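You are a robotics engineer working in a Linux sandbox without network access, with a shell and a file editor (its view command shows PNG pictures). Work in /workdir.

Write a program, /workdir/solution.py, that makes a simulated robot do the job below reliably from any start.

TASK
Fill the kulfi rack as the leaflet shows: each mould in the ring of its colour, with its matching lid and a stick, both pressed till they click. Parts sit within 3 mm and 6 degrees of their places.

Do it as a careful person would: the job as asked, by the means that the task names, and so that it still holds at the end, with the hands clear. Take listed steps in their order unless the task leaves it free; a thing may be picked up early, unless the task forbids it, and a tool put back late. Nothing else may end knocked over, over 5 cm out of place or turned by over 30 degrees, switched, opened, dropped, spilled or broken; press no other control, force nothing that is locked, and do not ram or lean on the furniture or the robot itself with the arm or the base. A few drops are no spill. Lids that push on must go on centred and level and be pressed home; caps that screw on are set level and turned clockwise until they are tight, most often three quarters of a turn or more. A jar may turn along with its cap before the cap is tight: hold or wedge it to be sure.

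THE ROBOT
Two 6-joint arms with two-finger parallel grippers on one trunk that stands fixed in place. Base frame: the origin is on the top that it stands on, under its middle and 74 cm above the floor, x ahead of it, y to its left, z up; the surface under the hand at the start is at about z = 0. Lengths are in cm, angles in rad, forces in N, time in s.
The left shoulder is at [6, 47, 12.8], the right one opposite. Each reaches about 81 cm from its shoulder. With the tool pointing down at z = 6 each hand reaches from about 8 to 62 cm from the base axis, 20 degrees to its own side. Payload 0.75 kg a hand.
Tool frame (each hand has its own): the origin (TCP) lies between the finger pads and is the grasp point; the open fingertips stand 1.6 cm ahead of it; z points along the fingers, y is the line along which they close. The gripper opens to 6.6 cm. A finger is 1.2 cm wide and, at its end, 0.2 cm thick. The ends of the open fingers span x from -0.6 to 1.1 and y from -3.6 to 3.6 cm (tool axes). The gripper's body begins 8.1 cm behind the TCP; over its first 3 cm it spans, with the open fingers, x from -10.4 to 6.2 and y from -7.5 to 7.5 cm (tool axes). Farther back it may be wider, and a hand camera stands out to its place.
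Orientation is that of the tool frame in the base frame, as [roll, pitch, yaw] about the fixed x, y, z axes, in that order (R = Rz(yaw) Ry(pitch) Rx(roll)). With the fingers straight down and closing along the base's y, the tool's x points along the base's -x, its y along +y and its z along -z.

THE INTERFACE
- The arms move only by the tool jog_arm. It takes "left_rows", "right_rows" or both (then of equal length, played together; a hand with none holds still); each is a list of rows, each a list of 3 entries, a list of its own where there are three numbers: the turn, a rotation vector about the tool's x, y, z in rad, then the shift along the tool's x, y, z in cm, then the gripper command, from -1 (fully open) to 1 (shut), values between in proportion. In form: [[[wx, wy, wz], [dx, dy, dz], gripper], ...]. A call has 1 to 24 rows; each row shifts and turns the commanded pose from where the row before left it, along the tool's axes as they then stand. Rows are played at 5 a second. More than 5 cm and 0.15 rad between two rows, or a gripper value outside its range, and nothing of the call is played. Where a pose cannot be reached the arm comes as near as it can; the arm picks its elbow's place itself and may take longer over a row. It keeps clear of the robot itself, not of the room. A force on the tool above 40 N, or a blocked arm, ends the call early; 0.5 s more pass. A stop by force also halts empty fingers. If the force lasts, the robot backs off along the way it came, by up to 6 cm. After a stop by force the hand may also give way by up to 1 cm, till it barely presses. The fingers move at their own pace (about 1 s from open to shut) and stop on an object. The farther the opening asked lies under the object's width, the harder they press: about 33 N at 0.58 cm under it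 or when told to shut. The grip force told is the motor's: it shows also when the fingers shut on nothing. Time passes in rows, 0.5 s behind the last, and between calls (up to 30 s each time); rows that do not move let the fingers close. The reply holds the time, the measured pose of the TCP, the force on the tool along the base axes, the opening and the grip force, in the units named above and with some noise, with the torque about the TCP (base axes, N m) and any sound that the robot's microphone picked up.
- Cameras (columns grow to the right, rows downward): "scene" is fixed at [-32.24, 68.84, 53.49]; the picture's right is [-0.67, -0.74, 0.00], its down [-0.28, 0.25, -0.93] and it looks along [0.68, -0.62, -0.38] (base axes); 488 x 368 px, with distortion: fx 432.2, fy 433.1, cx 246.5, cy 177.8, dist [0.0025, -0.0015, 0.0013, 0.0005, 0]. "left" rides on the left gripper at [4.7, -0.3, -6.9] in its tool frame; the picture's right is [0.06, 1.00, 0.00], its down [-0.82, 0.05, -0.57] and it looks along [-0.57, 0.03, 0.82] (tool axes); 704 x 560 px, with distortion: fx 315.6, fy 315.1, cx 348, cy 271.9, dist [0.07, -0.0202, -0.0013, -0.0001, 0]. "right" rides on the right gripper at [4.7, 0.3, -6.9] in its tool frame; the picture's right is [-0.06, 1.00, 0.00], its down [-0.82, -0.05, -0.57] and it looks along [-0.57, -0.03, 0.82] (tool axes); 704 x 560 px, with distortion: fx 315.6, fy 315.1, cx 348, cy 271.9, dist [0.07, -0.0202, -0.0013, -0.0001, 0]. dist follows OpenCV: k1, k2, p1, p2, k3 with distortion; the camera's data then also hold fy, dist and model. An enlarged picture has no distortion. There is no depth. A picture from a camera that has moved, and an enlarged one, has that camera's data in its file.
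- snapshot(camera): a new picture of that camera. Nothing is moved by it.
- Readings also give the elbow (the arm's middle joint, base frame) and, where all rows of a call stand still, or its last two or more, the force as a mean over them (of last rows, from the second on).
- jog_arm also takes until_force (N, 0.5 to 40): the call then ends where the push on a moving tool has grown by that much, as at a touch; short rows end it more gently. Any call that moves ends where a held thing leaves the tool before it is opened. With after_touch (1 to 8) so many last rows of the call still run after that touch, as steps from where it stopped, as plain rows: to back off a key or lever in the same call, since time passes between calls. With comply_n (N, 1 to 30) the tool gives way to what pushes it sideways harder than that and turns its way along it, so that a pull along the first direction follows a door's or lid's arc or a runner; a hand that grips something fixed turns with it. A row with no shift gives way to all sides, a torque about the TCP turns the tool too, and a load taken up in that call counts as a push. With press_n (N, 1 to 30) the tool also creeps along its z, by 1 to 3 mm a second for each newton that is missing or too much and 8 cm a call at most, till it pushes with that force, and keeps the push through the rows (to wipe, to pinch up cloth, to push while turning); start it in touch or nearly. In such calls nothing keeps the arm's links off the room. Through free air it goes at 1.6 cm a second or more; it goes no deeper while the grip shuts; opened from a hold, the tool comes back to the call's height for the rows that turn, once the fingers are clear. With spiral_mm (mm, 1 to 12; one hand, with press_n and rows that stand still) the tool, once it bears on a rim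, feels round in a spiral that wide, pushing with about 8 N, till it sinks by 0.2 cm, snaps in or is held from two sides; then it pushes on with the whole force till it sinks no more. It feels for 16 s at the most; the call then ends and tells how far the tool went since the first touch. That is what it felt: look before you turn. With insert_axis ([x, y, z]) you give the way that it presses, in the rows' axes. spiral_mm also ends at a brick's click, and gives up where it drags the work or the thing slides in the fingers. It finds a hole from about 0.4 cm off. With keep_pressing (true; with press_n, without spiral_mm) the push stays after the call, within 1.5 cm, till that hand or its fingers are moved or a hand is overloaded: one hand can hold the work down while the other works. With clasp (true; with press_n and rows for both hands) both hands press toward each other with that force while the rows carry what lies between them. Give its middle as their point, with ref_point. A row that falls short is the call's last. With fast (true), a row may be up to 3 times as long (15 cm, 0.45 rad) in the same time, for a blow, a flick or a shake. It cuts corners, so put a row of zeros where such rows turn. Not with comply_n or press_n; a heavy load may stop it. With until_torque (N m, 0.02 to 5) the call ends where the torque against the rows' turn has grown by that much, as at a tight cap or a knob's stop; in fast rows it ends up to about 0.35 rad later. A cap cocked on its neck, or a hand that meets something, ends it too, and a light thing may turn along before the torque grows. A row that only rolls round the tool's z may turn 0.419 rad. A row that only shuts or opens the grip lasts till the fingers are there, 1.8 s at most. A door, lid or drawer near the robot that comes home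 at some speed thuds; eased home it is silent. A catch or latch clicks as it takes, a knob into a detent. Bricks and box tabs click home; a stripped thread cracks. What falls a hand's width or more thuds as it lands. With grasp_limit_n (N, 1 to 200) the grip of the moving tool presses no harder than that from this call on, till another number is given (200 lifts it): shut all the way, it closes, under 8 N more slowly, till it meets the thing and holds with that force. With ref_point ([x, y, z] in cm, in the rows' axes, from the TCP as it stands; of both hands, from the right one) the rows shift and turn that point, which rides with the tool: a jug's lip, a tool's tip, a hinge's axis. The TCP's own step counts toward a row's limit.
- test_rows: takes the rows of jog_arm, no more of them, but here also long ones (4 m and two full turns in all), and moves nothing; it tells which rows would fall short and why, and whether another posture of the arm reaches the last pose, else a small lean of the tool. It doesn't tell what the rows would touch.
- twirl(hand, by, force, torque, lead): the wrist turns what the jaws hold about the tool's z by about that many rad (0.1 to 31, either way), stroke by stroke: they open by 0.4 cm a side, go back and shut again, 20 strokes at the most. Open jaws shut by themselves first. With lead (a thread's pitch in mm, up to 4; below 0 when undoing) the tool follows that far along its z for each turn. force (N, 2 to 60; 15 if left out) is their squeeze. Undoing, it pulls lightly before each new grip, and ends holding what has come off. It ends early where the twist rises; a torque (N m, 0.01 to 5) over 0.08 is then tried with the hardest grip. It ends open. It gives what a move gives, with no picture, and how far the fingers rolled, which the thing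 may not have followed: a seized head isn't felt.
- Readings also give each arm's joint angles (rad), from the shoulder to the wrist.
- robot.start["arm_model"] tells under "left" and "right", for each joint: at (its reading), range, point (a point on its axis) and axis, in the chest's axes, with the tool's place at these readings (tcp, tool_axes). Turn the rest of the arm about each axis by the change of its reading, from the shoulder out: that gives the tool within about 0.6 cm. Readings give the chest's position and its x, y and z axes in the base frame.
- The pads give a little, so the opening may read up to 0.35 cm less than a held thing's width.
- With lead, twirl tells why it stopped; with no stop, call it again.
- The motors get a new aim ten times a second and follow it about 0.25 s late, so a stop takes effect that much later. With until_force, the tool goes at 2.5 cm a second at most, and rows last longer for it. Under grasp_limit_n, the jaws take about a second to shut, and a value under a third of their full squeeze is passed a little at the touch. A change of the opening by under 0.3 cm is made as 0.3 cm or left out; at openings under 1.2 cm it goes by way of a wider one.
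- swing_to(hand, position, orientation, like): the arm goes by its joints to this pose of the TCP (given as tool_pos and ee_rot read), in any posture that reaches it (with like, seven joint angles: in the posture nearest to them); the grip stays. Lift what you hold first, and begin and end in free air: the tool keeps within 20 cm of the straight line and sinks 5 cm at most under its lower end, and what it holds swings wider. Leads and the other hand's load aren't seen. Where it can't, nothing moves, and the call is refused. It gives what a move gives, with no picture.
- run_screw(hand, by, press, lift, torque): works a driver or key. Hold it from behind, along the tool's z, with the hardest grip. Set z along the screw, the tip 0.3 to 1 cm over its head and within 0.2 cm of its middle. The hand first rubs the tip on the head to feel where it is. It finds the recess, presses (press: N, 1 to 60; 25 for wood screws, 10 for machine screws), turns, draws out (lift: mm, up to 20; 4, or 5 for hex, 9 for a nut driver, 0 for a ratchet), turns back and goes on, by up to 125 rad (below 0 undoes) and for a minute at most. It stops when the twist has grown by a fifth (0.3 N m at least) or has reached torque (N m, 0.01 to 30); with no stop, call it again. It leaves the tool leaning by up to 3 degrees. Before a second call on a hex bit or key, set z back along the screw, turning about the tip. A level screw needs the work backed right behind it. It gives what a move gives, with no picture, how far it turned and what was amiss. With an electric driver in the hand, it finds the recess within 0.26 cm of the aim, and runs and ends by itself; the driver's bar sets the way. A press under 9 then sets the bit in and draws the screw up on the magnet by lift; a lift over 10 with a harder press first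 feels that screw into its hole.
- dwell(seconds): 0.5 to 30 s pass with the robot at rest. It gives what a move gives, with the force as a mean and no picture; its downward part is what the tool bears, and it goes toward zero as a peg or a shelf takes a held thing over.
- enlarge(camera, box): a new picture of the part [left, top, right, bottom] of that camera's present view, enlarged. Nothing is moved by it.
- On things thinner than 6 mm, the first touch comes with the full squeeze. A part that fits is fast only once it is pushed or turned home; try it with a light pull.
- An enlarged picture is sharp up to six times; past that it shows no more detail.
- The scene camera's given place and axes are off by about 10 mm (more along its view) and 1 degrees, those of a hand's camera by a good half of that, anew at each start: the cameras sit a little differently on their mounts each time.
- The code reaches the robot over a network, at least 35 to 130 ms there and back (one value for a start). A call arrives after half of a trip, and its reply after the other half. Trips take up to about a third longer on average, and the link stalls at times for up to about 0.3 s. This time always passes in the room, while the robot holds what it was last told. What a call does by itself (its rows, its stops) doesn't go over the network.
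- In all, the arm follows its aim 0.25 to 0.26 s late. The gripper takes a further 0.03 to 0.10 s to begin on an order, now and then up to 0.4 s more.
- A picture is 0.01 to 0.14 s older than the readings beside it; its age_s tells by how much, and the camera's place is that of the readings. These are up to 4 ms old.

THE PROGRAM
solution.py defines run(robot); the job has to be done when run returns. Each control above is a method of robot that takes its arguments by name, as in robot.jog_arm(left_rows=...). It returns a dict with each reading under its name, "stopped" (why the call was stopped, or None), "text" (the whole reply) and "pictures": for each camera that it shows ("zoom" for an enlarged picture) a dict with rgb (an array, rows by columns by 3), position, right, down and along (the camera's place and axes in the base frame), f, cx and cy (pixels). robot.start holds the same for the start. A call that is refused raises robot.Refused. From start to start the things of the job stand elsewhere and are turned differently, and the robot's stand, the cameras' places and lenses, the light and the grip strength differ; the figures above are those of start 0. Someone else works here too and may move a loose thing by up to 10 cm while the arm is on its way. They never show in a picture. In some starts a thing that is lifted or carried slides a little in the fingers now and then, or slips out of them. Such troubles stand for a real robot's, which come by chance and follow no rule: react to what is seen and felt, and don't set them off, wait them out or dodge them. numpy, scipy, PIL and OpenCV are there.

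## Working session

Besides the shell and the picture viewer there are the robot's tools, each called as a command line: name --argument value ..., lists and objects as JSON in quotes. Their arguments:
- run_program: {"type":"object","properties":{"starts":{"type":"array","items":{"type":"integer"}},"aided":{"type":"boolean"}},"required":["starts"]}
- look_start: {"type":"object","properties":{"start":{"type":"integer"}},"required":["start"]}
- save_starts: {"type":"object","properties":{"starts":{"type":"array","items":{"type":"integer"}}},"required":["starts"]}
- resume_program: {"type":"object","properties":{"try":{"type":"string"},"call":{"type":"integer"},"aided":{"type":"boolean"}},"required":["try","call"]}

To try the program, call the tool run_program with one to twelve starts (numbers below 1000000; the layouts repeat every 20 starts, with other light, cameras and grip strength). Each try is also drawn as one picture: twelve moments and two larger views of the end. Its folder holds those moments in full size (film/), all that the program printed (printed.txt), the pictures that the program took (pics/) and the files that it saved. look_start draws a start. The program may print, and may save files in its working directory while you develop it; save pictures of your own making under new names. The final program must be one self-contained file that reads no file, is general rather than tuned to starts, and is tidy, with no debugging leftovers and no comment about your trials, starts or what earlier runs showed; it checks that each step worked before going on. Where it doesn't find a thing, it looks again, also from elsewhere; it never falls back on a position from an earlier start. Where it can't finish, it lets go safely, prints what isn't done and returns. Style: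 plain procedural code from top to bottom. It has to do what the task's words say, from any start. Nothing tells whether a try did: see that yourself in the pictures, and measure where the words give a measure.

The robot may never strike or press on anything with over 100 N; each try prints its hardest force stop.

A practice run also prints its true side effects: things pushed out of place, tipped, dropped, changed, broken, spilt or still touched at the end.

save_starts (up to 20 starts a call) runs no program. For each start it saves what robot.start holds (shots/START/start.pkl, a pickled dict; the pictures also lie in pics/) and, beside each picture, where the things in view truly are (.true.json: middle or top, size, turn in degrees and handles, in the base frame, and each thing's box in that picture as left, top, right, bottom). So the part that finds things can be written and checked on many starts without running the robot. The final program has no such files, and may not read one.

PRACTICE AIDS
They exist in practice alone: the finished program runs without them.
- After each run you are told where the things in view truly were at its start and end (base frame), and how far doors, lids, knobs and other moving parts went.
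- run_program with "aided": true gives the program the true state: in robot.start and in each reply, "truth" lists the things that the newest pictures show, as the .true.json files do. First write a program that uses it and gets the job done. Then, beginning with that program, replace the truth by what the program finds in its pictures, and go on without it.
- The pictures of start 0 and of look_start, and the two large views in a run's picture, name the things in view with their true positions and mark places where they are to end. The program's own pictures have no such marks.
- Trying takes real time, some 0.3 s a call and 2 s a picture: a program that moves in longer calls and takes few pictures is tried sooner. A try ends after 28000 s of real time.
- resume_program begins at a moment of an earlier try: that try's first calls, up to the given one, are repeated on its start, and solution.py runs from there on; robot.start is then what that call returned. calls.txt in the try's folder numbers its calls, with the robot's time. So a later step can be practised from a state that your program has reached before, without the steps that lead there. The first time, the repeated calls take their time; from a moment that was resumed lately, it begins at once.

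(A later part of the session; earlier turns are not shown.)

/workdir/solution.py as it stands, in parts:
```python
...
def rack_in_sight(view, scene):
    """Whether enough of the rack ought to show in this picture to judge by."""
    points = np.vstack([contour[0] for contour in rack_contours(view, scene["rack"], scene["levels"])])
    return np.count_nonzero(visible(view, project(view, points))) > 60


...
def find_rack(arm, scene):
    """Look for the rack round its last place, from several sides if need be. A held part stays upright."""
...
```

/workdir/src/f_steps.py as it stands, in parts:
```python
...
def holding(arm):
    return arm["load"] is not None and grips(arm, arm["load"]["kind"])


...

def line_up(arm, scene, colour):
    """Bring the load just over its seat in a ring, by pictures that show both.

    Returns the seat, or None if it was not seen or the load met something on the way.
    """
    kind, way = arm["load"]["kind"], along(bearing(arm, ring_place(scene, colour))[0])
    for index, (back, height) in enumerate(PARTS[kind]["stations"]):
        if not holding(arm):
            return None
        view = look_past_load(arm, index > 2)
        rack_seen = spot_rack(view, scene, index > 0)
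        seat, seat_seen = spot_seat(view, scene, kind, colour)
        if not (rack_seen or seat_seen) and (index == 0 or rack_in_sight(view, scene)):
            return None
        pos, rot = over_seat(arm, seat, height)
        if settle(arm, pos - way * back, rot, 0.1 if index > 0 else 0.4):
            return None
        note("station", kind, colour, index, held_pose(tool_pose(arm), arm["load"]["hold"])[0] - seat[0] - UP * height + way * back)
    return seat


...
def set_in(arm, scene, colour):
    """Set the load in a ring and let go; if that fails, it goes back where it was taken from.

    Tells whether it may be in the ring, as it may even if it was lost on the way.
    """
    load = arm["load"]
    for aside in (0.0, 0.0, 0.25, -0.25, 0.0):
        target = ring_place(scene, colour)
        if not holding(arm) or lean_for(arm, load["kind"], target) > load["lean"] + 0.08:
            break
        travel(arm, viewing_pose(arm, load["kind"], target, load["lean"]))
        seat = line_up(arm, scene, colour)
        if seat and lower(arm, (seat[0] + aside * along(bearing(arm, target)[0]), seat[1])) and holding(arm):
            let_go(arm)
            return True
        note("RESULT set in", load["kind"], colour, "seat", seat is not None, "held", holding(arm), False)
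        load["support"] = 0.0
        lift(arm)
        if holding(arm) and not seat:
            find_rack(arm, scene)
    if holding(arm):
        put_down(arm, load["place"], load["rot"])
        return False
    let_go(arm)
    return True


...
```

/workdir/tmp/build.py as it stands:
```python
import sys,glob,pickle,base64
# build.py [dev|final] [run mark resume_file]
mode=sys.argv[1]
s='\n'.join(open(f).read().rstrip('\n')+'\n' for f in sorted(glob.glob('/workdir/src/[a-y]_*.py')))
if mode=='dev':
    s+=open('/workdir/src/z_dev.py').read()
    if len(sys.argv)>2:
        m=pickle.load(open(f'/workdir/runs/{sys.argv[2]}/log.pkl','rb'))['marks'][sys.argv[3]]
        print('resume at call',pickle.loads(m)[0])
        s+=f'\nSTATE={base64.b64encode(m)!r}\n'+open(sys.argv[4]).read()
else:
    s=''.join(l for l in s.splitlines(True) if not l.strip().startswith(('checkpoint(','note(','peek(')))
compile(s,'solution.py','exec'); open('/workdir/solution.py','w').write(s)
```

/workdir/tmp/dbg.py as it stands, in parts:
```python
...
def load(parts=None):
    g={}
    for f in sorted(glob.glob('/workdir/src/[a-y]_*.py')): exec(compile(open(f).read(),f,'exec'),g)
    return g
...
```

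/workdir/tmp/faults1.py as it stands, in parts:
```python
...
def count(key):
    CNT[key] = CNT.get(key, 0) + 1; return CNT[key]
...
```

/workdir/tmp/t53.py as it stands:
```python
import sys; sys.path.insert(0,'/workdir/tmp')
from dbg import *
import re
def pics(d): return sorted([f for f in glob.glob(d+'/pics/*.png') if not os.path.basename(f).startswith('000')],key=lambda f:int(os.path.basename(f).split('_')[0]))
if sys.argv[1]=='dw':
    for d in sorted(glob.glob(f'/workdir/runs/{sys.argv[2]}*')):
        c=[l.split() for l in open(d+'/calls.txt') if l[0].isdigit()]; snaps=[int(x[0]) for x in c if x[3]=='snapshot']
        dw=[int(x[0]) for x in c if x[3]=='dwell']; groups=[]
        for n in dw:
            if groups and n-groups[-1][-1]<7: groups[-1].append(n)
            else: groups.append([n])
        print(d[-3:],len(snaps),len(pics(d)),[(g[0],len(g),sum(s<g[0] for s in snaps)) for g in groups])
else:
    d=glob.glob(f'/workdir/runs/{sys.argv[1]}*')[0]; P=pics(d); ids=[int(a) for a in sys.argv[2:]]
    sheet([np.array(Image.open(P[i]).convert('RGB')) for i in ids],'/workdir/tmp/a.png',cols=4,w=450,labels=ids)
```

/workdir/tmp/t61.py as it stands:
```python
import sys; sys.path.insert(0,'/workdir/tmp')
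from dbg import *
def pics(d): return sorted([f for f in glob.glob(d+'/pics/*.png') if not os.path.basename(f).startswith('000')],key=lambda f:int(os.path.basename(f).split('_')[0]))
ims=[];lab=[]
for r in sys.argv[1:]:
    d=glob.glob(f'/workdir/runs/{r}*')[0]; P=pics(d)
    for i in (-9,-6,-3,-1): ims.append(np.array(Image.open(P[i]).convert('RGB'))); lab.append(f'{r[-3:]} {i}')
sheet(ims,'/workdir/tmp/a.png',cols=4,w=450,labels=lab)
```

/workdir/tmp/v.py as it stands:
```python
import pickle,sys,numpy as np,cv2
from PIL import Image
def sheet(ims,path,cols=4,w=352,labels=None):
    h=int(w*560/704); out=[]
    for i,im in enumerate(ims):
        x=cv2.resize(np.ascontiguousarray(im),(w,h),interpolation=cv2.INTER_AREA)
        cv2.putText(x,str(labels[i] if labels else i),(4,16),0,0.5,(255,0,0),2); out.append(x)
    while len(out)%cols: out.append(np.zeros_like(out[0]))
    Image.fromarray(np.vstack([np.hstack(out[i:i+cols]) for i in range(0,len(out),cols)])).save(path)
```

```bash
cd /workdir && python3 tmp/t62.py 18 | cut -c1-330 | head -30; python3 - <<'E'
import pickle,glob,collections
C=collections.Counter()
for f in sorted(glob.glob('/workdir/runs/*/log.pkl')):
    run=f.split('/')[-2]
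    if int(run[:3])<22: continue
    L=pickle.load(open(f,'rb'))
    for x in L.get('notes',[]):
        if str(x[1]).startswith('RESULT') and not x[-1]: C[(run[:3]+run[-3:],x[1][7:],x[2])]+=1
print(C)
E
for r in 026 027 029 031 034 035 036; do python3 tmp/t53.py dw $r | cut -c1-150; done 2>&1 | head -50
```

```text
('lid_c', 0) 263 [0.06 0.12 0.46 0.54 0.58] [('025215', 310, 0.06, 458, 0.0), ('025212', 335, 0.06, 287, 0.0), ('025216', 343, 0.1, 332, 0.0), ('025214', 365, 0.13, 283, 0.0), ('024213', 390, 0.22, 235, 0.0), ('021103', 434, 0.4, 246, 0.0)]
('lid_c', 1) 258 [0.34 0.41 0.45 0.51 0.54] [('025213', 314, 0.34, 275, 0.09), ('021103', 436, 0.38, 282, 0.0), ('021112', 408, 0.4, 204, 0.16), ('028305', 382, 0.41, 283, 0.0), ('026218', 481, 0.42, 251, 0.0), ('023105', 380, 0.42, 297, 0.0)]
('lid_c', 2) 258 [0.33 0.36 0.42 0.48 0.52] [('023207', 392, 0.43, 433, 0.32), ('023209', 329, 0.44, 255, 0.07), ('022116', 395, 0.45, 261, 0.22), ('026218', 450, 0.45, 287, 0.4), ('030311', 347, 0.46, 352, 0.34), ('020119', 321, 0.46, 230, 0.43)]
('mould', 0) 384 [0.02 0.07 0.4  0.64 0.75] [('025214', 130, 0.02, 389, 0.0), ('025215', 124, 0.06, 407, 0.0), ('024211', 138, 0.07, 332, 0.0), ('024212', 122, 0.07, 207, 0.0), ('025212', 123, 0.07, 189, 0.0), ('025216', 140, 0.1, 177, 0.0)]
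('mould', 1) 377 [0.   0.   0.   0.65 0.74] [('020108', 54, 0.0, 0, 0.0), ('020108', 62, 0.0, 0, 0.0), ('020108', 70, 0.0, 0, 0.0), ('020108', 78, 0.0, 0, 0.0), ('020108', 86, 0.0, 0, 0.0), ('020108', 132, 0.0, 0, 0.0)]
('mould', 2) 327 [0.17 0.36 0.59 0.67 0.73] [('024213', 129, 0.17, 267, 0.0), ('023208', 58, 0.24, 14, 0.0), ('021108', 57, 0.25, 17, 0.0), ('025211', 142, 0.36, 267, 0.0), ('041408', 96, 0.37, 23, 0.0), ('024215', 59, 0.48, 37, 0.0)]
('seate', 3) 326 [0.35 0.46 0.51 0.59 0.66] [('025211', 144, 0.35, 268, 0.0), ('023208', 62, 0.39, 45, 0.0), ('041412', 306, 0.45, 242, 0.0), ('041412', 67, 0.46, 70, 0.0), ('024215', 63, 0.47, 48, 0.0), ('022115', 70, 0.47, 51, 0.0)]
('whole', 0) 246 [0.1  0.21 0.5  0.56 0.6 ] [('025215', 665, 0.1, 614, 0.01), ('025212', 621, 0.15, 592, 0.02), ('025216', 631, 0.18, 496, 0.03), ('025214', 663, 0.25, 360, 0.06), ('026218', 588, 0.58, 308, 0.56), ('030311', 543, 0.56, 541, 0.59)]
('whole', 1) 242 [0.39 0.42 0.45 0.51 0.55] [('020110', 557, 0.47, 297, 0.49), ('026218', 590, 0.42, 126, 0.5), ('021103', 644, 0.48, 454, 0.53), ('025212', 667, 0.49, 412, 0.55), ('023207', 519, 0.55, 234, 0.56), ('020102', 820, 0.57, 342, 0.4)]
('whole', 2) 242 [0.28 0.32 0.43 0.5  0.54] [('026218', 596, 0.28, 25, 0.33), ('030316', 492, 0.3, 24, 0.34), ('023204', 541, 0.31, 43, 0.4), ('022116', 511, 0.34, 31, 0.43), ('030316', 525, 0.43, 135, 0.43), ('025213', 534, 0.44, 43, 0.48)]
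Counter({('042413', 'plan', 'pink'): 52, ('024213', 'set in', 'lid'): 42, ('041413', 'plan', 'pink'): 26, ('046515', 'set in', 'mould'): 23, ('033403', 'pinch', 'blue'): 13, ('033404', 'pinch', 'orange'): 13, ('024213', 'put in', 'lid'): 10, ('024216', 'put in', 'lid'): 5, ('033404', 'put in', 'mould'): 5, ('041412', 'put in', 'mould'): 5, ('043416', 'put in', 'mould'): 4, ('043417', 'plan', 'yellow'): 4, ('043419', 'plan', 'yellow'): 4, ('046515', 'put in', 'mould'): 4, ('033401', 'put in', 'mould'): 3, ('033403', 'put in', 'mould'): 3, ('037406', 'plan', 'green'): 3, ('041408', 'put in', 'mould'): 3, ('041409', 'put in', 'mould'): 3, ('041411', 'put in', 'mould'): 3, ('043415', 'put in', 'mould'): 3, ('043417', 'put in', 'mould'): 3, ('043419', 'put in', 'mould'): 3, ('043420', 'put in', 'mould'): 3, ('022105', 'put in', 'lid'): 2, ('024212', 'put in', 'lid'): 2, ('024213', 'cocked', 'lid'): 2, ('024214', 'put in', 'lid'): 2, ('025211', 'put in', 'mould'): 2, ('025215', 'cocked', 'lid'): 2, ('026211', 'cocked', 'lid'): 2, ('026211', 'put in', 'lid'): 2, ('026217', 'cocked', 'lid'): 2, ('033402', 'put in', 'mould'): 2, ('033406', 'put in', 'mould'): 2, ('035402', 'plan', 'pink'): 2, ('036405', 'plan', 'pink'): 2, ('037406', 'pinch', 'green'): 2, ('040406', 'plan', 'green'): 2, ('041407', 'put in', 'mould'): 2, ('041410', 'put in', 'mould'): 2, ('041413', 'put in', 'mould'): 2, ('041414', 'put in', 'mould'): 2, ('043418', 'plan', 'green'): 2, ('043419', 'plan', 'pink'): 2, ('022104', 'set in', 'stick'): 1, ('022104', 'press', 'stick'): 1, ('022107', 'press', 'stick'): 1, ('023105', 'put in', 'mould'): 1, ('024211', 'put in', 'mould'): 1, ('024211', 'set in', 'mould'): 1, ('024211', 'put in', 'lid'): 1, ('024212', 'put in', 'mould'): 1, ('024212', 'set in', 'mould'): 1, ('024213',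 'put in', 'mould'): 1, ('024213', 'set in', 'mould'): 1, ('024214', 'put in', 'mould'): 1, ('024214', 'set in', 'mould'): 1, ('024215', 'put in', 'mould'): 1, ('024215', 'put in', 'lid'): 1, ('024216', 'put in', 'mould'): 1, ('024216', 'cocked', 'lid'): 1, ('024216', 'close in', 'lid'): 1, ('024216', 'set in', 'lid'): 1, ('025211', 'set in', 'mould'): 1, ('025212', 'put in', 'mould'): 1, ('025212', 'set in', 'mould'): 1, ('025212', 'put in', 'lid'): 1, ('025212', 'cocked', 'lid'): 1, ('025212', 'set in', 'lid'): 1, ('025212', 'set in', 'stick'): 1, ('025212', 'put in', 'stick'): 1, ('025213', 'put in', 'mould'): 1, ('025213', 'cocked', 'lid'): 1, ('025213', 'put in', 'lid'): 1, ('025213', 'put in', 'stick'): 1, ('025214', 'put in', 'mould'): 1, ('025214', 'set in', 'mould'): 1, ('025214', 'put in', 'lid'): 1, ('025214', 'set in', 'lid'): 1, ('025214', 'put in', 'stick'): 1, ('025214', 'set in', 'stick'): 1, ('025215', 'put in', 'mould'): 1, ('025215', 'set in', 'mould'): 1, ('025215', 'put in', 'lid'): 1, ('025215', 'set in', 'lid'): 1, ('025215', 'put in', 'stick'): 1, ('025215', 'set in', 'stick'): 1, ('025216', 'put in', 'mould'): 1, ('025216', 'set in', 'mould'): 1, ('025216', 'put in', 'lid'): 1, ('025216', 'set in', 'lid'): 1, ('025216', 'put in', 'stick'): 1, ('025216', 'set in', 'stick'): 1, ('026211', 'put in', 'mould'): 1, ('026211', 'put in', 'stick'): 1, ('026217', 'put in', 'mould'): 1, ('026217', 'put in', 'lid'): 1, ('026217', 'put in', 'stick'): 1, ('026218', 'put in', 'mould'): 1, ('026218', 'cocked', 'lid'): 1, ('026218', 'put in', 'lid'): 1, ('026218', 'put in', 'stick'): 1, ('030316', 'put in', 'mould'): 1, ('030317', 'put in', 'mould'): 1, ('032317', 'stand', 'blue'): 1, ('033402', 'stand', 'green'): 1, ('033403', 'pinch', 'orange'): 1, ('033403', 'stand',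 'orange'): 1, ('033405', 'put in', 'mould'): 1, ('035402', 'pinch', 'pink'): 1, ('036405', 'stand', 'pink'): 1, ('038403', 'plan', 'blue'): 1, ('038403', 'stand', 'blue'): 1, ('039404', 'plan', 'orange'): 1, ('039404', 'stand', 'orange'): 1, ('040406', 'stand', 'green'): 1, ('041407', 'plan', 'pink'): 1, ('041407', 'stand', 'pink'): 1, ('041408', 'plan', 'green'): 1, ('041408', 'stand', 'green'): 1, ('041408', 'plan', 'blue'): 1, ('041408', 'stand', 'blue'): 1, ('041410', 'plan', 'blue'): 1, ('041410', 'stand', 'blue'): 1, ('041411', 'plan', 'orange'): 1, ('041411', 'stand', 'orange'): 1, ('041414', 'plan', 'yellow'): 1, ('041414', 'stand', 'yellow'): 1, ('043415', 'plan', 'orange'): 1, ('043415', 'stand', 'orange'): 1, ('043415', 'plan', 'blue'): 1, ('043415', 'stand', 'blue'): 1, ('043416', 'plan', 'orange'): 1, ('043417', 'plan', 'green'): 1, ('043417', 'stand', 'green'): 1, ('043418', 'put in', 'mould'): 1, ('043418', 'stand', 'green'): 1, ('043419', 'stand', 'yellow'): 1, ('043419', 'stand', 'pink'): 1, ('043420', 'plan', 'blue'): 1, ('043420', 'stand', 'blue'): 1})
211 202 0 [(5, 16, 0), (90, 1, 25), (291, 5, 77), (337, 5, 88), (636, 3, 156)]
217 188 0 [(5, 13, 0), (82, 2, 22), (318, 3, 78), (679, 1, 151)]
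218 188 0 [(5, 18, 0), (103, 1, 27), (327, 4, 79), (409, 7, 101), (615, 1, 144)]
300 158 0 [(5, 13, 0)]
301 167 0 [(5, 15, 0)]
302 177 0 [(5, 11, 0)]
303 186 0 [(5, 11, 0), (279, 2, 68)]
304 164 0 [(5, 12, 0)]
305 213 0 [(5, 24, 0), (371, 4, 88)]
306 156 0 [(5, 11, 0)]
307 170 0 [(5, 12, 0)]
308 169 0 [(5, 11, 0)]
309 156 0 [(5, 11, 0)]
310 166 0 [(5, 14, 0)]
311 90 0 [(5, 15, 0), (64, 1, 18), (180, 44, 46)]
312 190 0 [(5, 14, 0)]
313 163 0 [(5, 14, 0), (377, 2, 92)]
314 169 0 [(5, 11, 0)]
315 159 0 [(5, 14, 0)]
316 163 0 [(5, 11, 0), (147, 1, 38)]
317 162 0 [(5, 13, 0), (124, 1, 32)]
318 157 0 [(5, 12, 0)]
319 156 0 [(5, 11, 0)]
317 63 0 [(5, 13, 0), (179, 1, 48), (192, 1, 53), (205, 3, 59)]
402 37 0 [(5, 5, 0), (39, 3, 8), (162, 2, 36)]
402 58 0 [(5, 5, 0), (39, 3, 8), (162, 2, 36), (199, 2, 42), (225, 1, 49)]
405 40 0 [(5, 5, 0), (37, 2, 8), (78, 11, 14)]
```

```bash
cd /workdir && python3 - <<'E'
p='src/f_steps.py'; s=open(p).read()
def rep(a,b):
    global s
    assert s.count(a)==1,a
    s=s.replace(a,b)
rep('''def line_up(arm, scene, colour):
    """Bring the load just over its seat in a ring, by pictures that show both.

''','''def line_up(arm, scene, colour, just_found):
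    """Bring the load just over its seat in a ring, by pictures that show both.

    The load may hide the rack from a picture, but from the first one only if the rack has just been found from elsewhere.
''')
rep('''and (index == 0 or rack_in_sight(view, scene)):''','''and ((index == 0 and not just_found) or rack_in_sight(view, scene)):''')
rep('''    load = arm["load"]
    for aside in (0.0, 0.0, 0.25, -0.25, 0.0):''','''    load, just_found = arm["load"], False
    for aside in (0.0, 0.0, 0.25, -0.25, 0.0):''')
rep('''seat = line_up(arm, scene, colour)''','''seat = line_up(arm, scene, colour, just_found)''')
rep('''        if holding(arm) and not seat:
            find_rack(arm, scene)
''','''        just_found = holding(arm) and not seat
        if just_found:
            find_rack(arm, scene)
''')
open(p,'w').write(s)
E
python3 tmp/build.py final && awk 'length>140' solution.py; diff solution.py tmp/final_v8.py; cp solution.py tmp/final_v9.py; rm -rf tmp/src_v9; cp -r src tmp/src_v9; md5sum solution.py
```

```text
1243c1243
< def line_up(arm, scene, colour, just_found):
---
> def line_up(arm, scene, colour):
1246d1245
<     The load may hide the rack from a picture, but from the first one only if the rack has just been found from elsewhere.
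1256c1255
<         if not (rack_seen or seat_seen) and ((index == 0 and not just_found) or rack_in_sight(view, scene)):
---
>         if not (rack_seen or seat_seen) and (index == 0 or rack_in_sight(view, scene)):
1294c1293
<     load, just_found = arm["load"], False
---
>     load = arm["load"]
1300c1299
<         seat = line_up(arm, scene, colour, just_found)
---
>         seat = line_up(arm, scene, colour)
1306,1307c1305
<         just_found = holding(arm) and not seat
<         if just_found:
---
>         if holding(arm) and not seat:
d36fe7b72160939408685075d8ba835e  solution.py
```

run_program --starts '[515]'

```text
start 515: the program ran to its end; ended at 782 s after 745 calls; force stops 0; side effects: none; picture: runs/047_start515/film.png
truly, at the start (base frame, cm): kulfi rack middle [33.2, 8.1, 2.8], turned 150.0 degrees; pink kulfi mould middle [25.5, 30.9, 5.3], turned -96.0 degrees; yellow kulfi mould middle [39.5, 40.0, 5.3], turned -96.0 degrees; green kulfi mould middle [42.4, 29.2, 5.3], turned -96.0 degrees; orange kulfi mould middle [34.0, 30.0, 5.3], turned -96.0 degrees; blue kulfi mould middle [30.5, 40.9, 5.3], turned -96.0 degrees; pink mould lid middle [37.5, -18.1, 1.2], turned -90.0 degrees; kulfi stick middle [23.4, -25.0, 4.9], turned -90.0 degrees; yellow mould lid middle [24.2, -11.7, 1.2], turned -90.0 degrees; kulfi stick middle [28.2, -25.0, 4.9], turned -90.0 degrees; green mould lid middle [28.5, -18.1, 1.2], turned -90.0 degrees; kulfi stick middle [33.0, -25.0, 4.9], turned -90.0 degrees; orange mould lid middle [41.8, -11.7, 1.2], turned -90.0 degrees; kulfi stick middle [37.8, -25.0, 4.9], turned -90.0 degrees; blue mould lid middle [33.0, -11.7, 1.2], turned -90.0 degrees; kulfi stick middle [42.6, -25.0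, 4.9], turned -90.0 degrees
truly, at the end (base frame, cm): kulfi rack middle [33.2, 8.1, 2.8], turned 150.0 degrees; pink kulfi mould middle [38.2, 1.4, 5.8], turned -113.0 degrees; yellow kulfi mould middle [31.4, 5.2, 5.8], turned -144.0 degrees; green kulfi mould middle [25.0, 8.9, 5.8], turned -134.0 degrees; orange kulfi mould middle [38.1, 9.1, 5.8], turned -115.0 degrees; blue kulfi mould middle [31.6, 12.9, 5.8], turned -136.0 degrees; pink mould lid middle [38.2, 1.4, 10.5], turned 55.0 degrees; kulfi stick middle [31.6, 12.9, 11.2], turned -91.0 degrees; yellow mould lid middle [31.4, 5.2, 10.5], turned -88.0 degrees; kulfi stick middle [38.1, 9.1, 11.2], turned -60.0 degrees; green mould lid middle [25.0, 8.9, 10.5], turned 63.0 degrees; kulfi stick middle [25.0, 8.9, 11.2], turned -59.0 degrees; orange mould lid middle [38.1, 9.1, 10.5], turned -42.0 degrees; kulfi stick middle [31.4, 5.2, 11.2], turned -69.0 degrees; blue mould lid middle [31.6, 12.9, 10.5], turned -119.0 degrees; kulfi stick middle [38.2, 1.4, 11.2], turned -59.0 degrees
The rack is filled, and all lids and sticks have clicked.
```

```bash
cd /workdir && python3 tmp/t53.py dw 047 | cut -c1-200; md5sum solution.py
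```

```text
515 161 161 [(5, 14, 0), (65, 1, 18)]
d36fe7b72160939408685075d8ba835e  solution.py
```

run_program --starts '[610,611,612,613,614,615,616,617,618,619]'

```text
start 610: the program ran to its end; ended at 804 s after 792 calls; force stops 0; side effects: none; picture: runs/048_start610/film.png
truly, at the start (base frame, cm): kulfi rack middle [29.0, 10.8, 2.8], turned 39.0 degrees; pink kulfi mould middle [24.5, 31.0, 5.3], turned -90.0 degrees; yellow kulfi mould middle [37.5, 41.5, 5.3], turned -90.0 degrees; green kulfi mould middle [41.5, 31.0, 5.3], turned -90.0 degrees; orange kulfi mould middle [33.0, 31.0, 5.3], turned -90.0 degrees; blue kulfi mould middle [28.5, 41.5, 5.3], turned -90.0 degrees; pink mould lid middle [37.6, -15.6, 1.2], turned -85.0 degrees; kulfi stick middle [24.1, -23.7, 4.9], turned -85.0 degrees; yellow mould lid middle [23.7, -10.4, 1.2], turned -85.0 degrees; kulfi stick middle [28.9, -23.3, 4.9], turned -85.0 degrees; green mould lid middle [28.6, -16.4, 1.2], turned -85.0 degrees; kulfi stick middle [33.7, -22.8, 4.9], turned -85.0 degrees; orange mould lid middle [41.3, -8.8, 1.2], turned -85.0 degrees; kulfi stick middle [38.5, -22.4, 4.9], turned -85.0 degrees; blue mould lid middle [32.5, -9.6, 1.2], turned -85.0 degrees; kulfi stick middle [43.3, -22.0, 4.9], turned -85.0 degrees
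truly, at the end (base frame, cm): kulfi rack middle [29.0, 10.8, 2.8], turned 39.0 degrees; pink kulfi mould middle [21.0, 8.6, 5.8], turned -118.0 degrees; yellow kulfi mould middle [26.8, 13.4, 5.8], turned -138.0 degrees; green kulfi mould middle [32.8, 18.2, 5.8], turned -114.0 degrees; orange kulfi mould middle [28.0, 5.9, 5.8], turned -124.0 degrees; blue kulfi mould middle [34.0, 10.6, 5.8], turned -131.0 degrees; pink mould lid middle [21.0, 8.6, 10.5], turned 75.0 degrees; kulfi stick middle [32.8, 18.2, 11.2], turned -40.0 degrees; yellow mould lid middle [26.8, 13.4, 10.5], turned -72.0 degrees; kulfi stick middle [34.0, 10.6, 11.2], turned -87.0 degrees; green mould lid middle [32.8, 18.2, 10.5], turned -53.0 degrees; kulfi stick middle [26.8, 13.4, 11.2], turned -59.0 degrees; orange mould lid middle [28.0, 5.9, 10.5], turned -66.0 degrees; kulfi stick middle [21.0, 8.6, 11.2], turned -45.0 degrees; blue mould lid middle [34.0, 10.6, 10.5], turned -64.0 degrees; kulfi stick middle [28.0, 5.9, 11.2], turned -58.0 degrees
The rack is filled, and all lids and sticks have clicked.

start 611: the program ran to its end; ended at 736 s after 682 calls; force stops 0; side effects: none; picture: runs/048_start611/film.png
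truly, at the start (base frame, cm): kulfi rack middle [29.4, 9.5, 2.8], turned 140.0 degrees; pink kulfi mould middle [24.5, 31.0, 5.3], turned -90.0 degrees; yellow kulfi mould middle [37.5, 41.5, 5.3], turned -90.0 degrees; green kulfi mould middle [41.5, 31.0, 5.3], turned -90.0 degrees; orange kulfi mould middle [33.0, 31.0, 5.3], turned -90.0 degrees; blue kulfi mould middle [28.5, 41.5, 5.3], turned -90.0 degrees; pink mould lid middle [39.3, -16.4, 1.2], turned -86.0 degrees; kulfi stick middle [25.6, -24.2, 4.9], turned -86.0 degrees; yellow mould lid middle [25.6, -10.9, 1.2], turned -86.0 degrees; kulfi stick middle [30.4, -23.9, 4.9], turned -86.0 degrees; green mould lid middle [30.3, -17.0, 1.2], turned -86.0 degrees; kulfi stick middle [35.2, -23.6, 4.9], turned -86.0 degrees; orange mould lid middle [43.1, -9.8, 1.2], turned -86.0 degrees; kulfi stick middle [40.0, -23.3, 4.9], turned -86.0 degrees; blue mould lid middle [34.4, -10.3, 1.2], turned -86.0 degrees; kulfi stick middle [44.8, -23.0, 4.9], turned -86.0 degrees
truly, at the end (base frame, cm): kulfi rack middle [29.4, 9.5, 2.8], turned 140.0 degrees; pink kulfi mould middle [33.1, 2.0, 5.8], turned -105.0 degrees; yellow kulfi mould middle [27.2, 6.9, 5.8], turned -139.0 degrees; green kulfi mould middle [21.4, 11.9, 5.8], turned -133.0 degrees; orange kulfi mould middle [34.4, 9.6, 5.8], turned -112.0 degrees; blue kulfi mould middle [28.6, 14.5, 5.8], turned -131.0 degrees; pink mould lid middle [33.1, 2.0, 10.5], turned 63.0 degrees; kulfi stick middle [28.6, 14.5, 11.2], turned -67.0 degrees; yellow mould lid middle [27.2, 6.9, 10.5], turned -79.0 degrees; kulfi stick middle [34.4, 9.6, 11.2], turned -68.0 degrees; green mould lid middle [21.4, 11.9, 10.5], turned 60.0 degrees; kulfi stick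 middle [21.4, 11.9, 11.2], turned -49.0 degrees; orange mould lid middle [34.4, 9.6, 10.5], turned -58.0 degrees; kulfi stick middle [27.2, 6.9, 11.2], turned -54.0 degrees; blue mould lid middle [28.6, 14.5, 10.5], turned -105.0 degrees; kulfi stick middle [33.1, 2.0, 11.2], turned -47.0 degrees
The rack is filled, and all lids and sticks have clicked.

start 612: the program ran to its end; ended at 896 s after 884 calls; force stops 0; side effects: none; picture: runs/048_start612/film.png
truly, at the start (base frame, cm): kulfi rack middle [37.4, 10.8, 2.8], turned -42.0 degrees; pink kulfi mould middle [24.5, 31.0, 5.3], turned -90.0 degrees; yellow kulfi mould middle [37.5, 41.5, 5.3], turned -90.0 degrees; green kulfi mould middle [41.5, 31.0, 5.3], turned -90.0 degrees; orange kulfi mould middle [33.0, 31.0, 5.3], turned -90.0 degrees; blue kulfi mould middle [28.5, 41.5, 5.3], turned -90.0 degrees; pink mould lid middle [38.4, -16.2, 1.2], turned -90.0 degrees; kulfi stick middle [24.3, -23.1, 4.9], turned -90.0 degrees; yellow mould lid middle [25.1, -9.8, 1.2], turned -90.0 degrees; kulfi stick middle [29.1, -23.1, 4.9], turned -90.0 degrees; green mould lid middle [29.4, -16.2, 1.2], turned -90.0 degrees; kulfi stick middle [33.9, -23.1, 4.9], turned -90.0 degrees; orange mould lid middle [42.7, -9.9, 1.2], turned -90.0 degrees; kulfi stick middle [38.7, -23.1, 4.9], turned -90.0 degrees; blue mould lid middle [33.9, -9.8, 1.2], turned -90.0 degrees; kulfi stick middle [43.5, -23.2, 4.9], turned -90.0 degrees
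truly, at the end (base frame, cm): kulfi rack middle [37.4, 10.8, 2.8], turned -42.0 degrees; pink kulfi mould middle [33.9, 18.3, 5.8], turned -96.0 degrees; yellow kulfi mould middle [39.5, 13.2, 5.8], turned -126.0 degrees; green kulfi mould middle [45.3, 8.2, 5.8], turned -113.0 degrees; orange kulfi mould middle [32.4, 10.9, 5.8], turned -115.0 degrees; blue kulfi mould middle [38.0, 5.7, 5.8], turned -131.0 degrees; pink mould lid middle [33.9, 18.3, 10.5], turned 173.0 degrees; kulfi stick middle [33.9, 18.3, 11.2], turned -77.0 degrees; yellow mould lid middle [39.5, 13.2, 10.5], turned -59.0 degrees; kulfi stick middle [39.5, 13.2, 11.2], turned -64.0 degrees; green mould lid middle [45.3, 8.2, 10.5], turned -56.0 degrees; kulfi stick middle [45.3, 8.2, 11.2], turned -61.0 degrees; orange mould lid middle [32.4, 10.9, 10.5], turned -50.0 degrees; blue mould lid middle [38.0, 5.7, 10.5], turned -134.0 degrees; teal t-shirt middle [36.1, -45.2, 3.2], its own corners (two of the hem, then the upper outer ends) [[36.5, -53.1, 0.1], [35.7, -45.9, 0.1], [45.9, -40.3, 0.1], [28.4, -50.7, 0.1]], the middle of its top edge [38.3, -36.8, 0.5], 20% lying open; steel mould tray middle [33.0, 36.5, 0.7], turned -90.0 degrees
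The rack is filled, and all lids and sticks have clicked.

start 613: the program ran to its end; ended at 787 s after 738 calls; force stops 0; side effects: none; picture: runs/048_start613/film.png
truly, at the start (base frame, cm): kulfi rack middle [28.5, 9.1, 2.8], turned -30.0 degrees; pink kulfi mould middle [23.5, 32.1, 5.3], turned -99.0 degrees; yellow kulfi mould middle [38.0, 40.4, 5.3], turned -99.0 degrees; green kulfi mould middle [40.3, 29.4, 5.3], turned -99.0 degrees; orange kulfi mould middle [31.9, 30.7, 5.3], turned -99.0 degrees; blue kulfi mould middle [29.1, 41.8, 5.3], turned -99.0 degrees; pink mould lid middle [38.3, -15.5, 1.2], turned -87.0 degrees; kulfi stick middle [24.6, -23.2, 4.9], turned -87.0 degrees; yellow mould lid middle [24.6, -9.9, 1.2], turned -87.0 degrees; kulfi stick middle [29.4, -22.9, 4.9], turned -87.0 degrees; green mould lid middle [29.3, -16.0, 1.2], turned -87.0 degrees; kulfi stick middle [34.2, -22.7, 4.9], turned -87.0 degrees; orange mould lid middle [42.2, -8.9, 1.2], turned -87.0 degrees; kulfi stick middle [39.0, -22.4, 4.9], turned -87.0 degrees; blue mould lid middle [33.4, -9.4, 1.2], turned -87.0 degrees; kulfi stick middle [43.8, -22.1, 4.9], turned -87.0 degrees
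truly, at the end (base frame, cm): kulfi rack middle [28.5, 9.1, 2.8], turned -30.0 degrees; pink kulfi mould middle [23.5, 15.8, 5.8], turned -117.0 degrees; yellow kulfi mould middle [30.1, 12.0, 5.8], turned -136.0 degrees; green kulfi mould middle [36.6, 8.3, 5.8], turned -122.0 degrees; orange kulfi mould middle [23.5, 8.2, 5.8], turned -130.0 degrees; blue kulfi mould middle [30.1, 4.4, 5.8], turned -147.0 degrees; pink mould lid middle [23.5, 15.8, 10.5], turned 62.0 degrees; kulfi stick middle [23.5, 15.8, 11.2], turned -89.0 degrees; yellow mould lid middle [30.1, 12.0, 10.5], turned -92.0 degrees; kulfi stick middle [30.1, 12.0, 11.2], turned -59.0 degrees; green mould lid middle [36.6, 8.3, 10.5], turned 62.0 degrees; kulfi stick middle [36.6, 8.3, 11.2], turned -66.0 degrees; orange mould lid middle [23.5, 8.2, 10.5], turned -61.0 degrees; kulfi stick middle [23.5, 8.2, 11.2], turned -51.0 degrees; blue mould lid middle [30.1, 4.4, 10.5], turned -87.0 degrees; kulfi stick middle [30.1, 4.4, 11.2], turned -80.0 degrees
The rack is filled, and all lids and sticks have clicked.

start 614: the program ran to its end; ended at 874 s after 783 calls; force stops 0; side effects: none; picture: runs/048_start614/film.png
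truly, at the start (base frame, cm): kulfi rack middle [33.8, 8.0, 2.8], turned 58.0 degrees; pink kulfi mould middle [24.5, 31.0, 5.3], turned -90.0 degrees; yellow kulfi mould middle [37.5, 41.5, 5.3], turned -90.0 degrees; green kulfi mould middle [41.5, 31.0, 5.3], turned -90.0 degrees; orange kulfi mould middle [33.0, 31.0, 5.3], turned -90.0 degrees; blue kulfi mould middle [28.5, 41.5, 5.3], turned -90.0 degrees; pink mould lid middle [37.3, -19.0, 1.2], turned -92.0 degrees; kulfi stick middle [23.0, -25.4, 4.9], turned -92.0 degrees; yellow mould lid middle [24.2, -12.2, 1.2], turned -92.0 degrees; kulfi stick middle [27.8, -25.6, 4.9], turned -92.0 degrees; green mould lid middle [28.3, -18.7, 1.2], turned -92.0 degrees; kulfi stick middle [32.6, -25.7, 4.9], turned -92.0 degrees; orange mould lid middle [41.7, -12.7, 1.2], turned -92.0 degrees; kulfi stick middle [37.4, -25.9, 4.9], turned -92.0 degrees; blue mould lid middle [32.9, -12.4, 1.2], turned -92.0 degrees; kulfi stick middle [42.1, -26.0, 4.9], turned -92.0 degrees
truly, at the end (base frame, cm): kulfi rack middle [33.8, 8.0, 2.8], turned 58.0 degrees; pink kulfi mould middle [26.9, 3.3, 5.8], turned -113.0 degrees; yellow kulfi mould middle [31.0, 9.8, 5.8], turned -136.0 degrees; green kulfi mould middle [35.0, 16.3, 5.8], turned -113.0 degrees; orange kulfi mould middle [34.5, 3.1, 5.8], turned -115.0 degrees; blue kulfi mould middle [38.6, 9.4, 5.8], turned -126.0 degrees; pink mould lid middle [26.9, 3.3, 10.5], turned 62.0 degrees; kulfi stick middle [35.0, 16.3, 11.2], turned -56.0 degrees; yellow mould lid middle [31.0, 9.8, 10.5], turned -54.0 degrees; kulfi stick middle [38.6, 9.4, 11.2], turned -106.0 degrees; green mould lid middle [35.0, 16.3, 10.5], turned -28.0 degrees; kulfi stick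 middle [31.0, 9.8, 11.2], turned -80.0 degrees; orange mould lid middle [34.5, 3.1, 10.5], turned -65.0 degrees; kulfi stick middle [34.5, 3.1, 11.2], turned -100.0 degrees; blue mould lid middle [38.6, 9.4, 10.5], turned -85.0 degrees; kulfi stick middle [26.9, 3.3, 11.2], turned -52.0 degrees
The rack is filled, and all lids and sticks have clicked.

start 615: the program ran to its end; ended at 809 s after 735 calls; force stops 0; side effects: none; picture: runs/048_start615/film.png
truly, at the start (base frame, cm): kulfi rack middle [33.2, 8.1, 2.8], turned 150.0 degrees; pink kulfi mould middle [25.5, 30.9, 5.3], turned -96.0 degrees; yellow kulfi mould middle [39.5, 40.0, 5.3], turned -96.0 degrees; green kulfi mould middle [42.5, 29.2, 5.3], turned -96.0 degrees; orange kulfi mould middle [34.0, 30.0, 5.3], turned -96.0 degrees; blue kulfi mould middle [30.5, 40.9, 5.3], turned -96.0 degrees; pink mould lid middle [37.5, -18.1, 1.2], turned -90.0 degrees; kulfi stick middle [23.4, -25.0, 4.9], turned -90.0 degrees; yellow mould lid middle [24.2, -11.7, 1.2], turned -90.0 degrees; kulfi stick middle [28.2, -25.0, 4.9], turned -90.0 degrees; green mould lid middle [28.5, -18.1, 1.2], turned -90.0 degrees; kulfi stick middle [33.0, -25.0, 4.9], turned -90.0 degrees; orange mould lid middle [41.8, -11.7, 1.2], turned -90.0 degrees; kulfi stick middle [37.8, -25.0, 4.9], turned -90.0 degrees; blue mould lid middle [33.0, -11.7, 1.2], turned -90.0 degrees; kulfi stick middle [42.6, -25.0, 4.9], turned -90.0 degrees
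truly, at the end (base frame, cm): kulfi rack middle [33.2, 8.1, 2.8], turned 150.0 degrees; pink kulfi mould middle [38.2, 1.3, 5.8], turned -112.0 degrees; yellow kulfi mould middle [31.5, 5.2, 5.8], turned -141.0 degrees; green kulfi mould middle [25.0, 9.0, 5.8], turned -131.0 degrees; orange kulfi mould middle [38.1, 9.2, 5.8], turned -116.0 degrees; blue kulfi mould middle [31.5, 12.8, 5.8], turned -136.0 degrees; pink mould lid middle [38.2, 1.3, 10.5], turned 42.0 degrees; kulfi stick middle [31.5, 12.8, 11.2], turned -68.0 degrees; yellow mould lid middle [31.5, 5.2, 10.5], turned -87.0 degrees; kulfi stick middle [38.1, 9.2, 11.2], turned -95.0 degrees; green mould lid middle [25.0, 9.0, 10.5], turned 61.0 degrees; kulfi stick middle [25.0, 9.0, 11.2], turned -63.0 degrees; orange mould lid middle [38.1, 9.2, 10.5], turned -52.0 degrees; kulfi stick middle [31.5, 5.2, 11.2], turned -51.0 degrees; blue mould lid middle [31.5, 12.8, 10.5], turned -97.0 degrees; kulfi stick middle [38.2, 1.3, 11.2], turned -61.0 degrees
The rack is filled, and all lids and sticks have clicked.

start 616: the program ran to its end; ended at 712 s after 711 calls; force stops 0; side effects: none; picture: runs/048_start616/film.png
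truly, at the start (base frame, cm): kulfi rack middle [30.5, 9.8, 2.8], turned 115.0 degrees; pink kulfi mould middle [24.5, 31.0, 5.3], turned -90.0 degrees; yellow kulfi mould middle [37.5, 41.5, 5.3], turned -90.0 degrees; green kulfi mould middle [41.5, 31.0, 5.3], turned -90.0 degrees; orange kulfi mould middle [33.0, 31.0, 5.3], turned -90.0 degrees; blue kulfi mould middle [28.5, 41.5, 5.3], turned -90.0 degrees; pink mould lid middle [37.0, -17.7, 1.2], turned -90.0 degrees; kulfi stick middle [22.9, -24.6, 4.9], turned -90.0 degrees; yellow mould lid middle [23.6, -11.3, 1.2], turned -90.0 degrees; kulfi stick middle [27.7, -24.6, 4.9], turned -90.0 degrees; green mould lid middle [28.0, -17.7, 1.2], turned -90.0 degrees; kulfi stick middle [32.5, -24.6, 4.9], turned -90.0 degrees; orange mould lid middle [41.2, -11.2, 1.2], turned -90.0 degrees; kulfi stick middle [37.3, -24.6, 4.9], turned -90.0 degrees; blue mould lid middle [32.4, -11.3, 1.2], turned -90.0 degrees; kulfi stick middle [42.1, -24.5, 4.9], turned -90.0 degrees
truly, at the end (base frame, cm): kulfi rack middle [30.5, 9.7, 2.8], turned 115.0 degrees; pink kulfi mould middle [30.8, 1.4, 5.8], turned -108.0 degrees; yellow kulfi mould middle [27.5, 8.3, 5.8], turned -139.0 degrees; green kulfi mould middle [24.3, 15.2, 5.8], turned -125.0 degrees; orange kulfi mould middle [35.0, 7.6, 5.8], turned -112.0 degrees; blue kulfi mould middle [31.9, 14.5, 5.8], turned -126.0 degrees; pink mould lid middle [30.8, 1.4, 10.5], turned 59.0 degrees; kulfi stick middle [31.9, 14.5, 11.2], turned -103.0 degrees; yellow mould lid middle [27.5, 8.3, 10.5], turned -102.0 degrees; kulfi stick middle [24.3, 15.2, 11.2], turned -50.0 degrees; green mould lid middle [24.3, 15.2, 10.5], turned 56.0 degrees; kulfi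 stick middle [35.0, 7.6, 11.2], turned -75.0 degrees; orange mould lid middle [35.0, 7.6, 10.5], turned -52.0 degrees; kulfi stick middle [27.5, 8.3, 11.2], turned -52.0 degrees; blue mould lid middle [31.9, 14.5, 10.5], turned -37.0 degrees; kulfi stick middle [30.8, 1.4, 11.2], turned -56.0 degrees
The rack is filled, and all lids and sticks have clicked.

start 617: the program ran to its end; ended at 753 s after 721 calls; force stops 0; side effects: none; picture: runs/048_start617/film.png
truly, at the start (base frame, cm): kulfi rack middle [26.8, 10.9, 2.8], turned 177.0 degrees; pink kulfi mould middle [24.6, 37.0, 5.3], turned -100.0 degrees; yellow kulfi mould middle [39.2, 45.1, 5.3], turned -100.0 degrees; green kulfi mould middle [41.4, 34.1, 5.3], turned -100.0 degrees; orange kulfi mould middle [33.0, 35.5, 5.3], turned -100.0 degrees; blue kulfi mould middle [30.4, 46.6, 5.3], turned -100.0 degrees; pink mould lid middle [37.4, -12.8, 1.2], turned -95.0 degrees; kulfi stick middle [22.7, -18.3, 4.9], turned -95.0 degrees; yellow mould lid middle [24.8, -5.1, 1.2], turned -95.0 degrees; kulfi stick middle [27.5, -18.7, 4.9], turned -95.0 degrees; green mould lid middle [28.5, -11.9, 1.2], turned -95.0 degrees; kulfi stick middle [32.3, -19.2, 4.9], turned -95.0 degrees; orange mould lid middle [42.3, -6.8, 1.2], turned -95.0 degrees; kulfi stick middle [37.1, -19.7, 4.9], turned -95.0 degrees; blue mould lid middle [33.6, -6.0, 1.2], turned -95.0 degrees; kulfi stick middle [41.9, -20.1, 4.9], turned -95.0 degrees
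truly, at the end (base frame, cm): kulfi rack middle [26.8, 10.9, 2.8], turned 177.0 degrees; pink kulfi mould middle [34.1, 7.3, 5.8], turned -126.0 degrees; yellow kulfi mould middle [26.6, 7.6, 5.8], turned -167.0 degrees; green kulfi mould middle [19.0, 7.9, 5.8], turned -151.0 degrees; orange kulfi mould middle [30.7, 14.1, 5.8], turned -129.0 degrees; blue kulfi mould middle [23.1, 14.4, 5.8], turned -166.0 degrees; pink mould lid middle [34.1, 7.3, 10.5], turned 62.0 degrees; kulfi stick middle [30.7, 14.1, 11.2], turned -66.0 degrees; yellow mould lid middle [26.6, 7.6, 10.5], turned -87.0 degrees; kulfi stick middle [23.1, 14.4, 11.2], turned -86.0 degrees; green mould lid middle [19.0, 7.9, 10.5], turned 63.0 degrees; kulfi stick middle [34.1, 7.3, 11.2], turned -77.0 degrees; orange mould lid middle [30.7, 14.1, 10.5], turned -110.0 degrees; kulfi stick middle [26.6, 7.6, 11.2], turned -59.0 degrees; blue mould lid middle [23.1, 14.4, 10.5], turned -65.0 degrees; kulfi stick middle [19.0, 7.9, 11.2], turned -63.0 degrees
The rack is filled, and all lids and sticks have clicked.

start 618: the program ran to its end; ended at 800 s after 770 calls; force stops 0; side effects: none; picture: runs/048_start618/film.png
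truly, at the start (base frame, cm): kulfi rack middle [25.5, 11.0, 2.8], turned -170.0 degrees; pink kulfi mould middle [23.1, 31.1, 5.3], turned -94.0 degrees; yellow kulfi mould middle [36.9, 40.6, 5.3], turned -94.0 degrees; green kulfi mould middle [40.1, 29.9, 5.3], turned -94.0 degrees; orange kulfi mould middle [31.6, 30.5, 5.3], turned -94.0 degrees; blue kulfi mould middle [27.9, 41.3, 5.3], turned -94.0 degrees; pink mould lid middle [38.4, -17.7, 1.2], turned -95.0 degrees; kulfi stick middle [23.7, -23.4, 4.9], turned -95.0 degrees; yellow mould lid middle [25.6, -10.2, 1.2], turned -95.0 degrees; kulfi stick middle [28.5, -23.8, 4.9], turned -95.0 degrees; green mould lid middle [29.4, -16.9, 1.2], turned -95.0 degrees; kulfi stick middle [33.3, -24.2, 4.9], turned -95.0 degrees; orange mould lid middle [43.2, -11.7, 1.2], turned -95.0 degrees; kulfi stick middle [38.1, -24.6, 4.9], turned -95.0 degrees; blue mould lid middle [34.4, -10.9, 1.2], turned -95.0 degrees; kulfi stick middle [42.9, -25.0, 4.9], turned -95.0 degrees
truly, at the end (base frame, cm): kulfi rack middle [25.5, 11.0, 2.8], turned -170.0 degrees; pink kulfi mould middle [33.5, 9.1, 5.8], turned -100.0 degrees; yellow kulfi mould middle [26.1, 7.9, 5.8], turned -140.0 degrees; green kulfi mould middle [18.6, 6.4, 5.8], turned -139.0 degrees; orange kulfi mould middle [28.6, 15.0, 5.8], turned -112.0 degrees; blue kulfi mould middle [21.2, 13.6, 5.8], turned -142.0 degrees; pink mould lid middle [33.5, 9.1, 10.5], turned 57.0 degrees; kulfi stick middle [28.6, 15.0, 11.2], turned -94.0 degrees; yellow mould lid middle [26.1, 7.9, 10.5], turned -118.0 degrees; kulfi stick middle [33.5, 9.1, 11.2], turned -74.0 degrees; green mould lid middle [18.6, 6.4, 10.5], turned 70.0 degrees; kulfi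 stick middle [21.2, 13.6, 11.2], turned -54.0 degrees; orange mould lid middle [28.6, 15.0, 10.5], turned -49.0 degrees; kulfi stick middle [26.1, 7.9, 11.2], turned -53.0 degrees; blue mould lid middle [21.2, 13.6, 10.5], turned -38.0 degrees; kulfi stick middle [18.6, 6.4, 11.2], turned -26.0 degrees
The rack is filled, and all lids and sticks have clicked.

start 619: the program ran to its end; ended at 820 s after 734 calls; force stops 0; side effects: none; picture: runs/048_start619/film.png
truly, at the start (base frame, cm): kulfi rack middle [21.6, 9.8, 2.8], turned 14.0 degrees; pink kulfi mould middle [19.7, 30.7, 5.3], turned -102.0 degrees; yellow kulfi mould middle [34.6, 38.3, 5.3], turned -102.0 degrees; green kulfi mould middle [36.4, 27.2, 5.3], turned -102.0 degrees; orange kulfi mould middle [28.1, 29.0, 5.3], turned -102.0 degrees; blue kulfi mould middle [25.8, 40.1, 5.3], turned -102.0 degrees; pink mould lid middle [33.7, -18.9, 1.2], turned -91.0 degrees; kulfi stick middle [19.5, -25.6, 4.9], turned -91.0 degrees; yellow mould lid middle [20.6, -12.3, 1.2], turned -91.0 degrees; kulfi stick middle [24.3, -25.7, 4.9], turned -91.0 degrees; green mould lid middle [24.7, -18.8, 1.2], turned -91.0 degrees; kulfi stick middle [29.1, -25.7, 4.9], turned -91.0 degrees; orange mould lid middle [38.2, -12.6, 1.2], turned -91.0 degrees; kulfi stick middle [33.9, -25.8, 4.9], turned -91.0 degrees; blue mould lid middle [29.4, -12.5, 1.2], turned -91.0 degrees; kulfi stick middle [38.7, -25.9, 4.9], turned -91.0 degrees
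truly, at the end (base frame, cm): kulfi rack middle [21.6, 9.8, 2.8], turned 14.0 degrees; pink kulfi mould middle [13.4, 11.0, 5.8], turned -127.0 degrees; yellow kulfi mould middle [20.7, 13.0, 5.8], turned -149.0 degrees; green kulfi mould middle [28.1, 14.9, 5.8], turned -122.0 degrees; orange kulfi mould middle [18.6, 5.6, 5.8], turned -132.0 degrees; blue kulfi mould middle [26.1, 7.5, 5.8], turned -140.0 degrees; pink mould lid middle [13.4, 11.0, 10.5], turned 86.0 degrees; yellow mould lid middle [20.7, 13.0, 10.5], turned -102.0 degrees; kulfi stick middle [20.7, 13.0, 11.2], turned -67.0 degrees; green mould lid middle [28.1, 14.9, 10.5], turned 21.0 degrees; kulfi stick middle [13.4, 11.0, 11.2], turned -51.0 degrees; orange mould lid middle [18.6, 5.6, 10.5], turned 155.0 degrees; blue mould lid middle [26.1, 7.5, 10.5], turned -80.0 degrees; kulfi stick middle [18.6, 5.6, 11.2], turned -52.0 degrees; teal t-shirt middle [31.1, -45.2, 3.2], its own corners (two of the hem, then the upper outer ends) [[31.5, -53.1, 0.1], [30.7, -45.9, 0.1], [40.9, -40.3, 0.1], [23.4, -50.7, 0.1]], the middle of its top edge [33.3, -36.8, 0.5], 20% lying open; steel mould tray middle [29.2, 34.3, 0.7], turned -102.0 degrees
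The rack is filled, and all lids and sticks have clicked.
```

```bash
cd /workdir && python3 tmp/t53.py dw 048 | cut -c1-200; python3 tmp/t61.py 048_start612 048_start619; cp tmp/a.png tmp/b.png
```

```text
610 166 166 [(5, 14, 0)]
611 154 154 [(5, 12, 0)]
612 186 186 [(5, 14, 0)]
613 163 163 [(5, 18, 0)]
614 169 169 [(5, 11, 0)]
615 158 158 [(5, 11, 0), (55, 1, 15)]
616 156 156 [(5, 11, 0)]
617 161 161 [(5, 12, 0), (86, 1, 23)]
618 160 160 [(5, 11, 0), (164, 1, 38)]
619 156 156 [(5, 11, 0)]
```

```bash
cd /workdir && cat > tmp/t63.py <<'E'
import sys; sys.path.insert(0,'/workdir/tmp')
from dbg import *
def pics(d): return sorted([f for f in glob.glob(d+'/pics/*.png') if not os.path.basename(f).startswith('000')],key=lambda f:int(os.path.basename(f).split('_')[0]))
ims=[];lab=[]
for a in sys.argv[1:]:
    r,k=a.split(':'); d=glob.glob(f'/workdir/runs/{r}*')[0]; P=pics(d)
    for i in range(int(k)-3,int(k)+2): ims.append(np.array(Image.open(P[i]).convert('RGB'))); lab.append(f'{r[-3:]} {i}')
sheet(ims,'/workdir/tmp/a.png',cols=5,w=360,labels=lab)
E
python3 tmp/t63.py 048_start615:15 048_start617:23 048_start618:38; sed -n 74,88p runs/048_start617/calls.txt | tr '\n' ';'; echo; sed -n 152,166p runs/048_start618/calls.txt | tr '\n' ';'
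```

```text
74 87.5 s jog_arm;75 87.6 s snapshot;76 89.0 s jog_arm;77 89.1 s snapshot;78 90.2 s jog_arm;79 90.3 s snapshot;80 91.2 s jog_arm;81 93.0 s jog_arm;82 95.4 s jog_arm;83 97.0 s jog_arm;84 98.4 s jog_arm;85 100.2 s jog_arm;86 101.2 s dwell;87 101.3 s snapshot;88 104.5 s jog_arm;
152 158.4 s snapshot;153 159.5 s jog_arm;154 159.6 s snapshot;155 160.7 s jog_arm;156 161.5 s jog_arm;157 162.3 s jog_arm;158 163.1 s jog_arm;159 165.0 s jog_arm;160 166.9 s jog_arm;161 168.7 s jog_arm;162 170.1 s jog_arm;163 171.7 s jog_arm;164 172.8 s dwell;165 172.9 s snapshot;166 175.2 s jog_arm;
```

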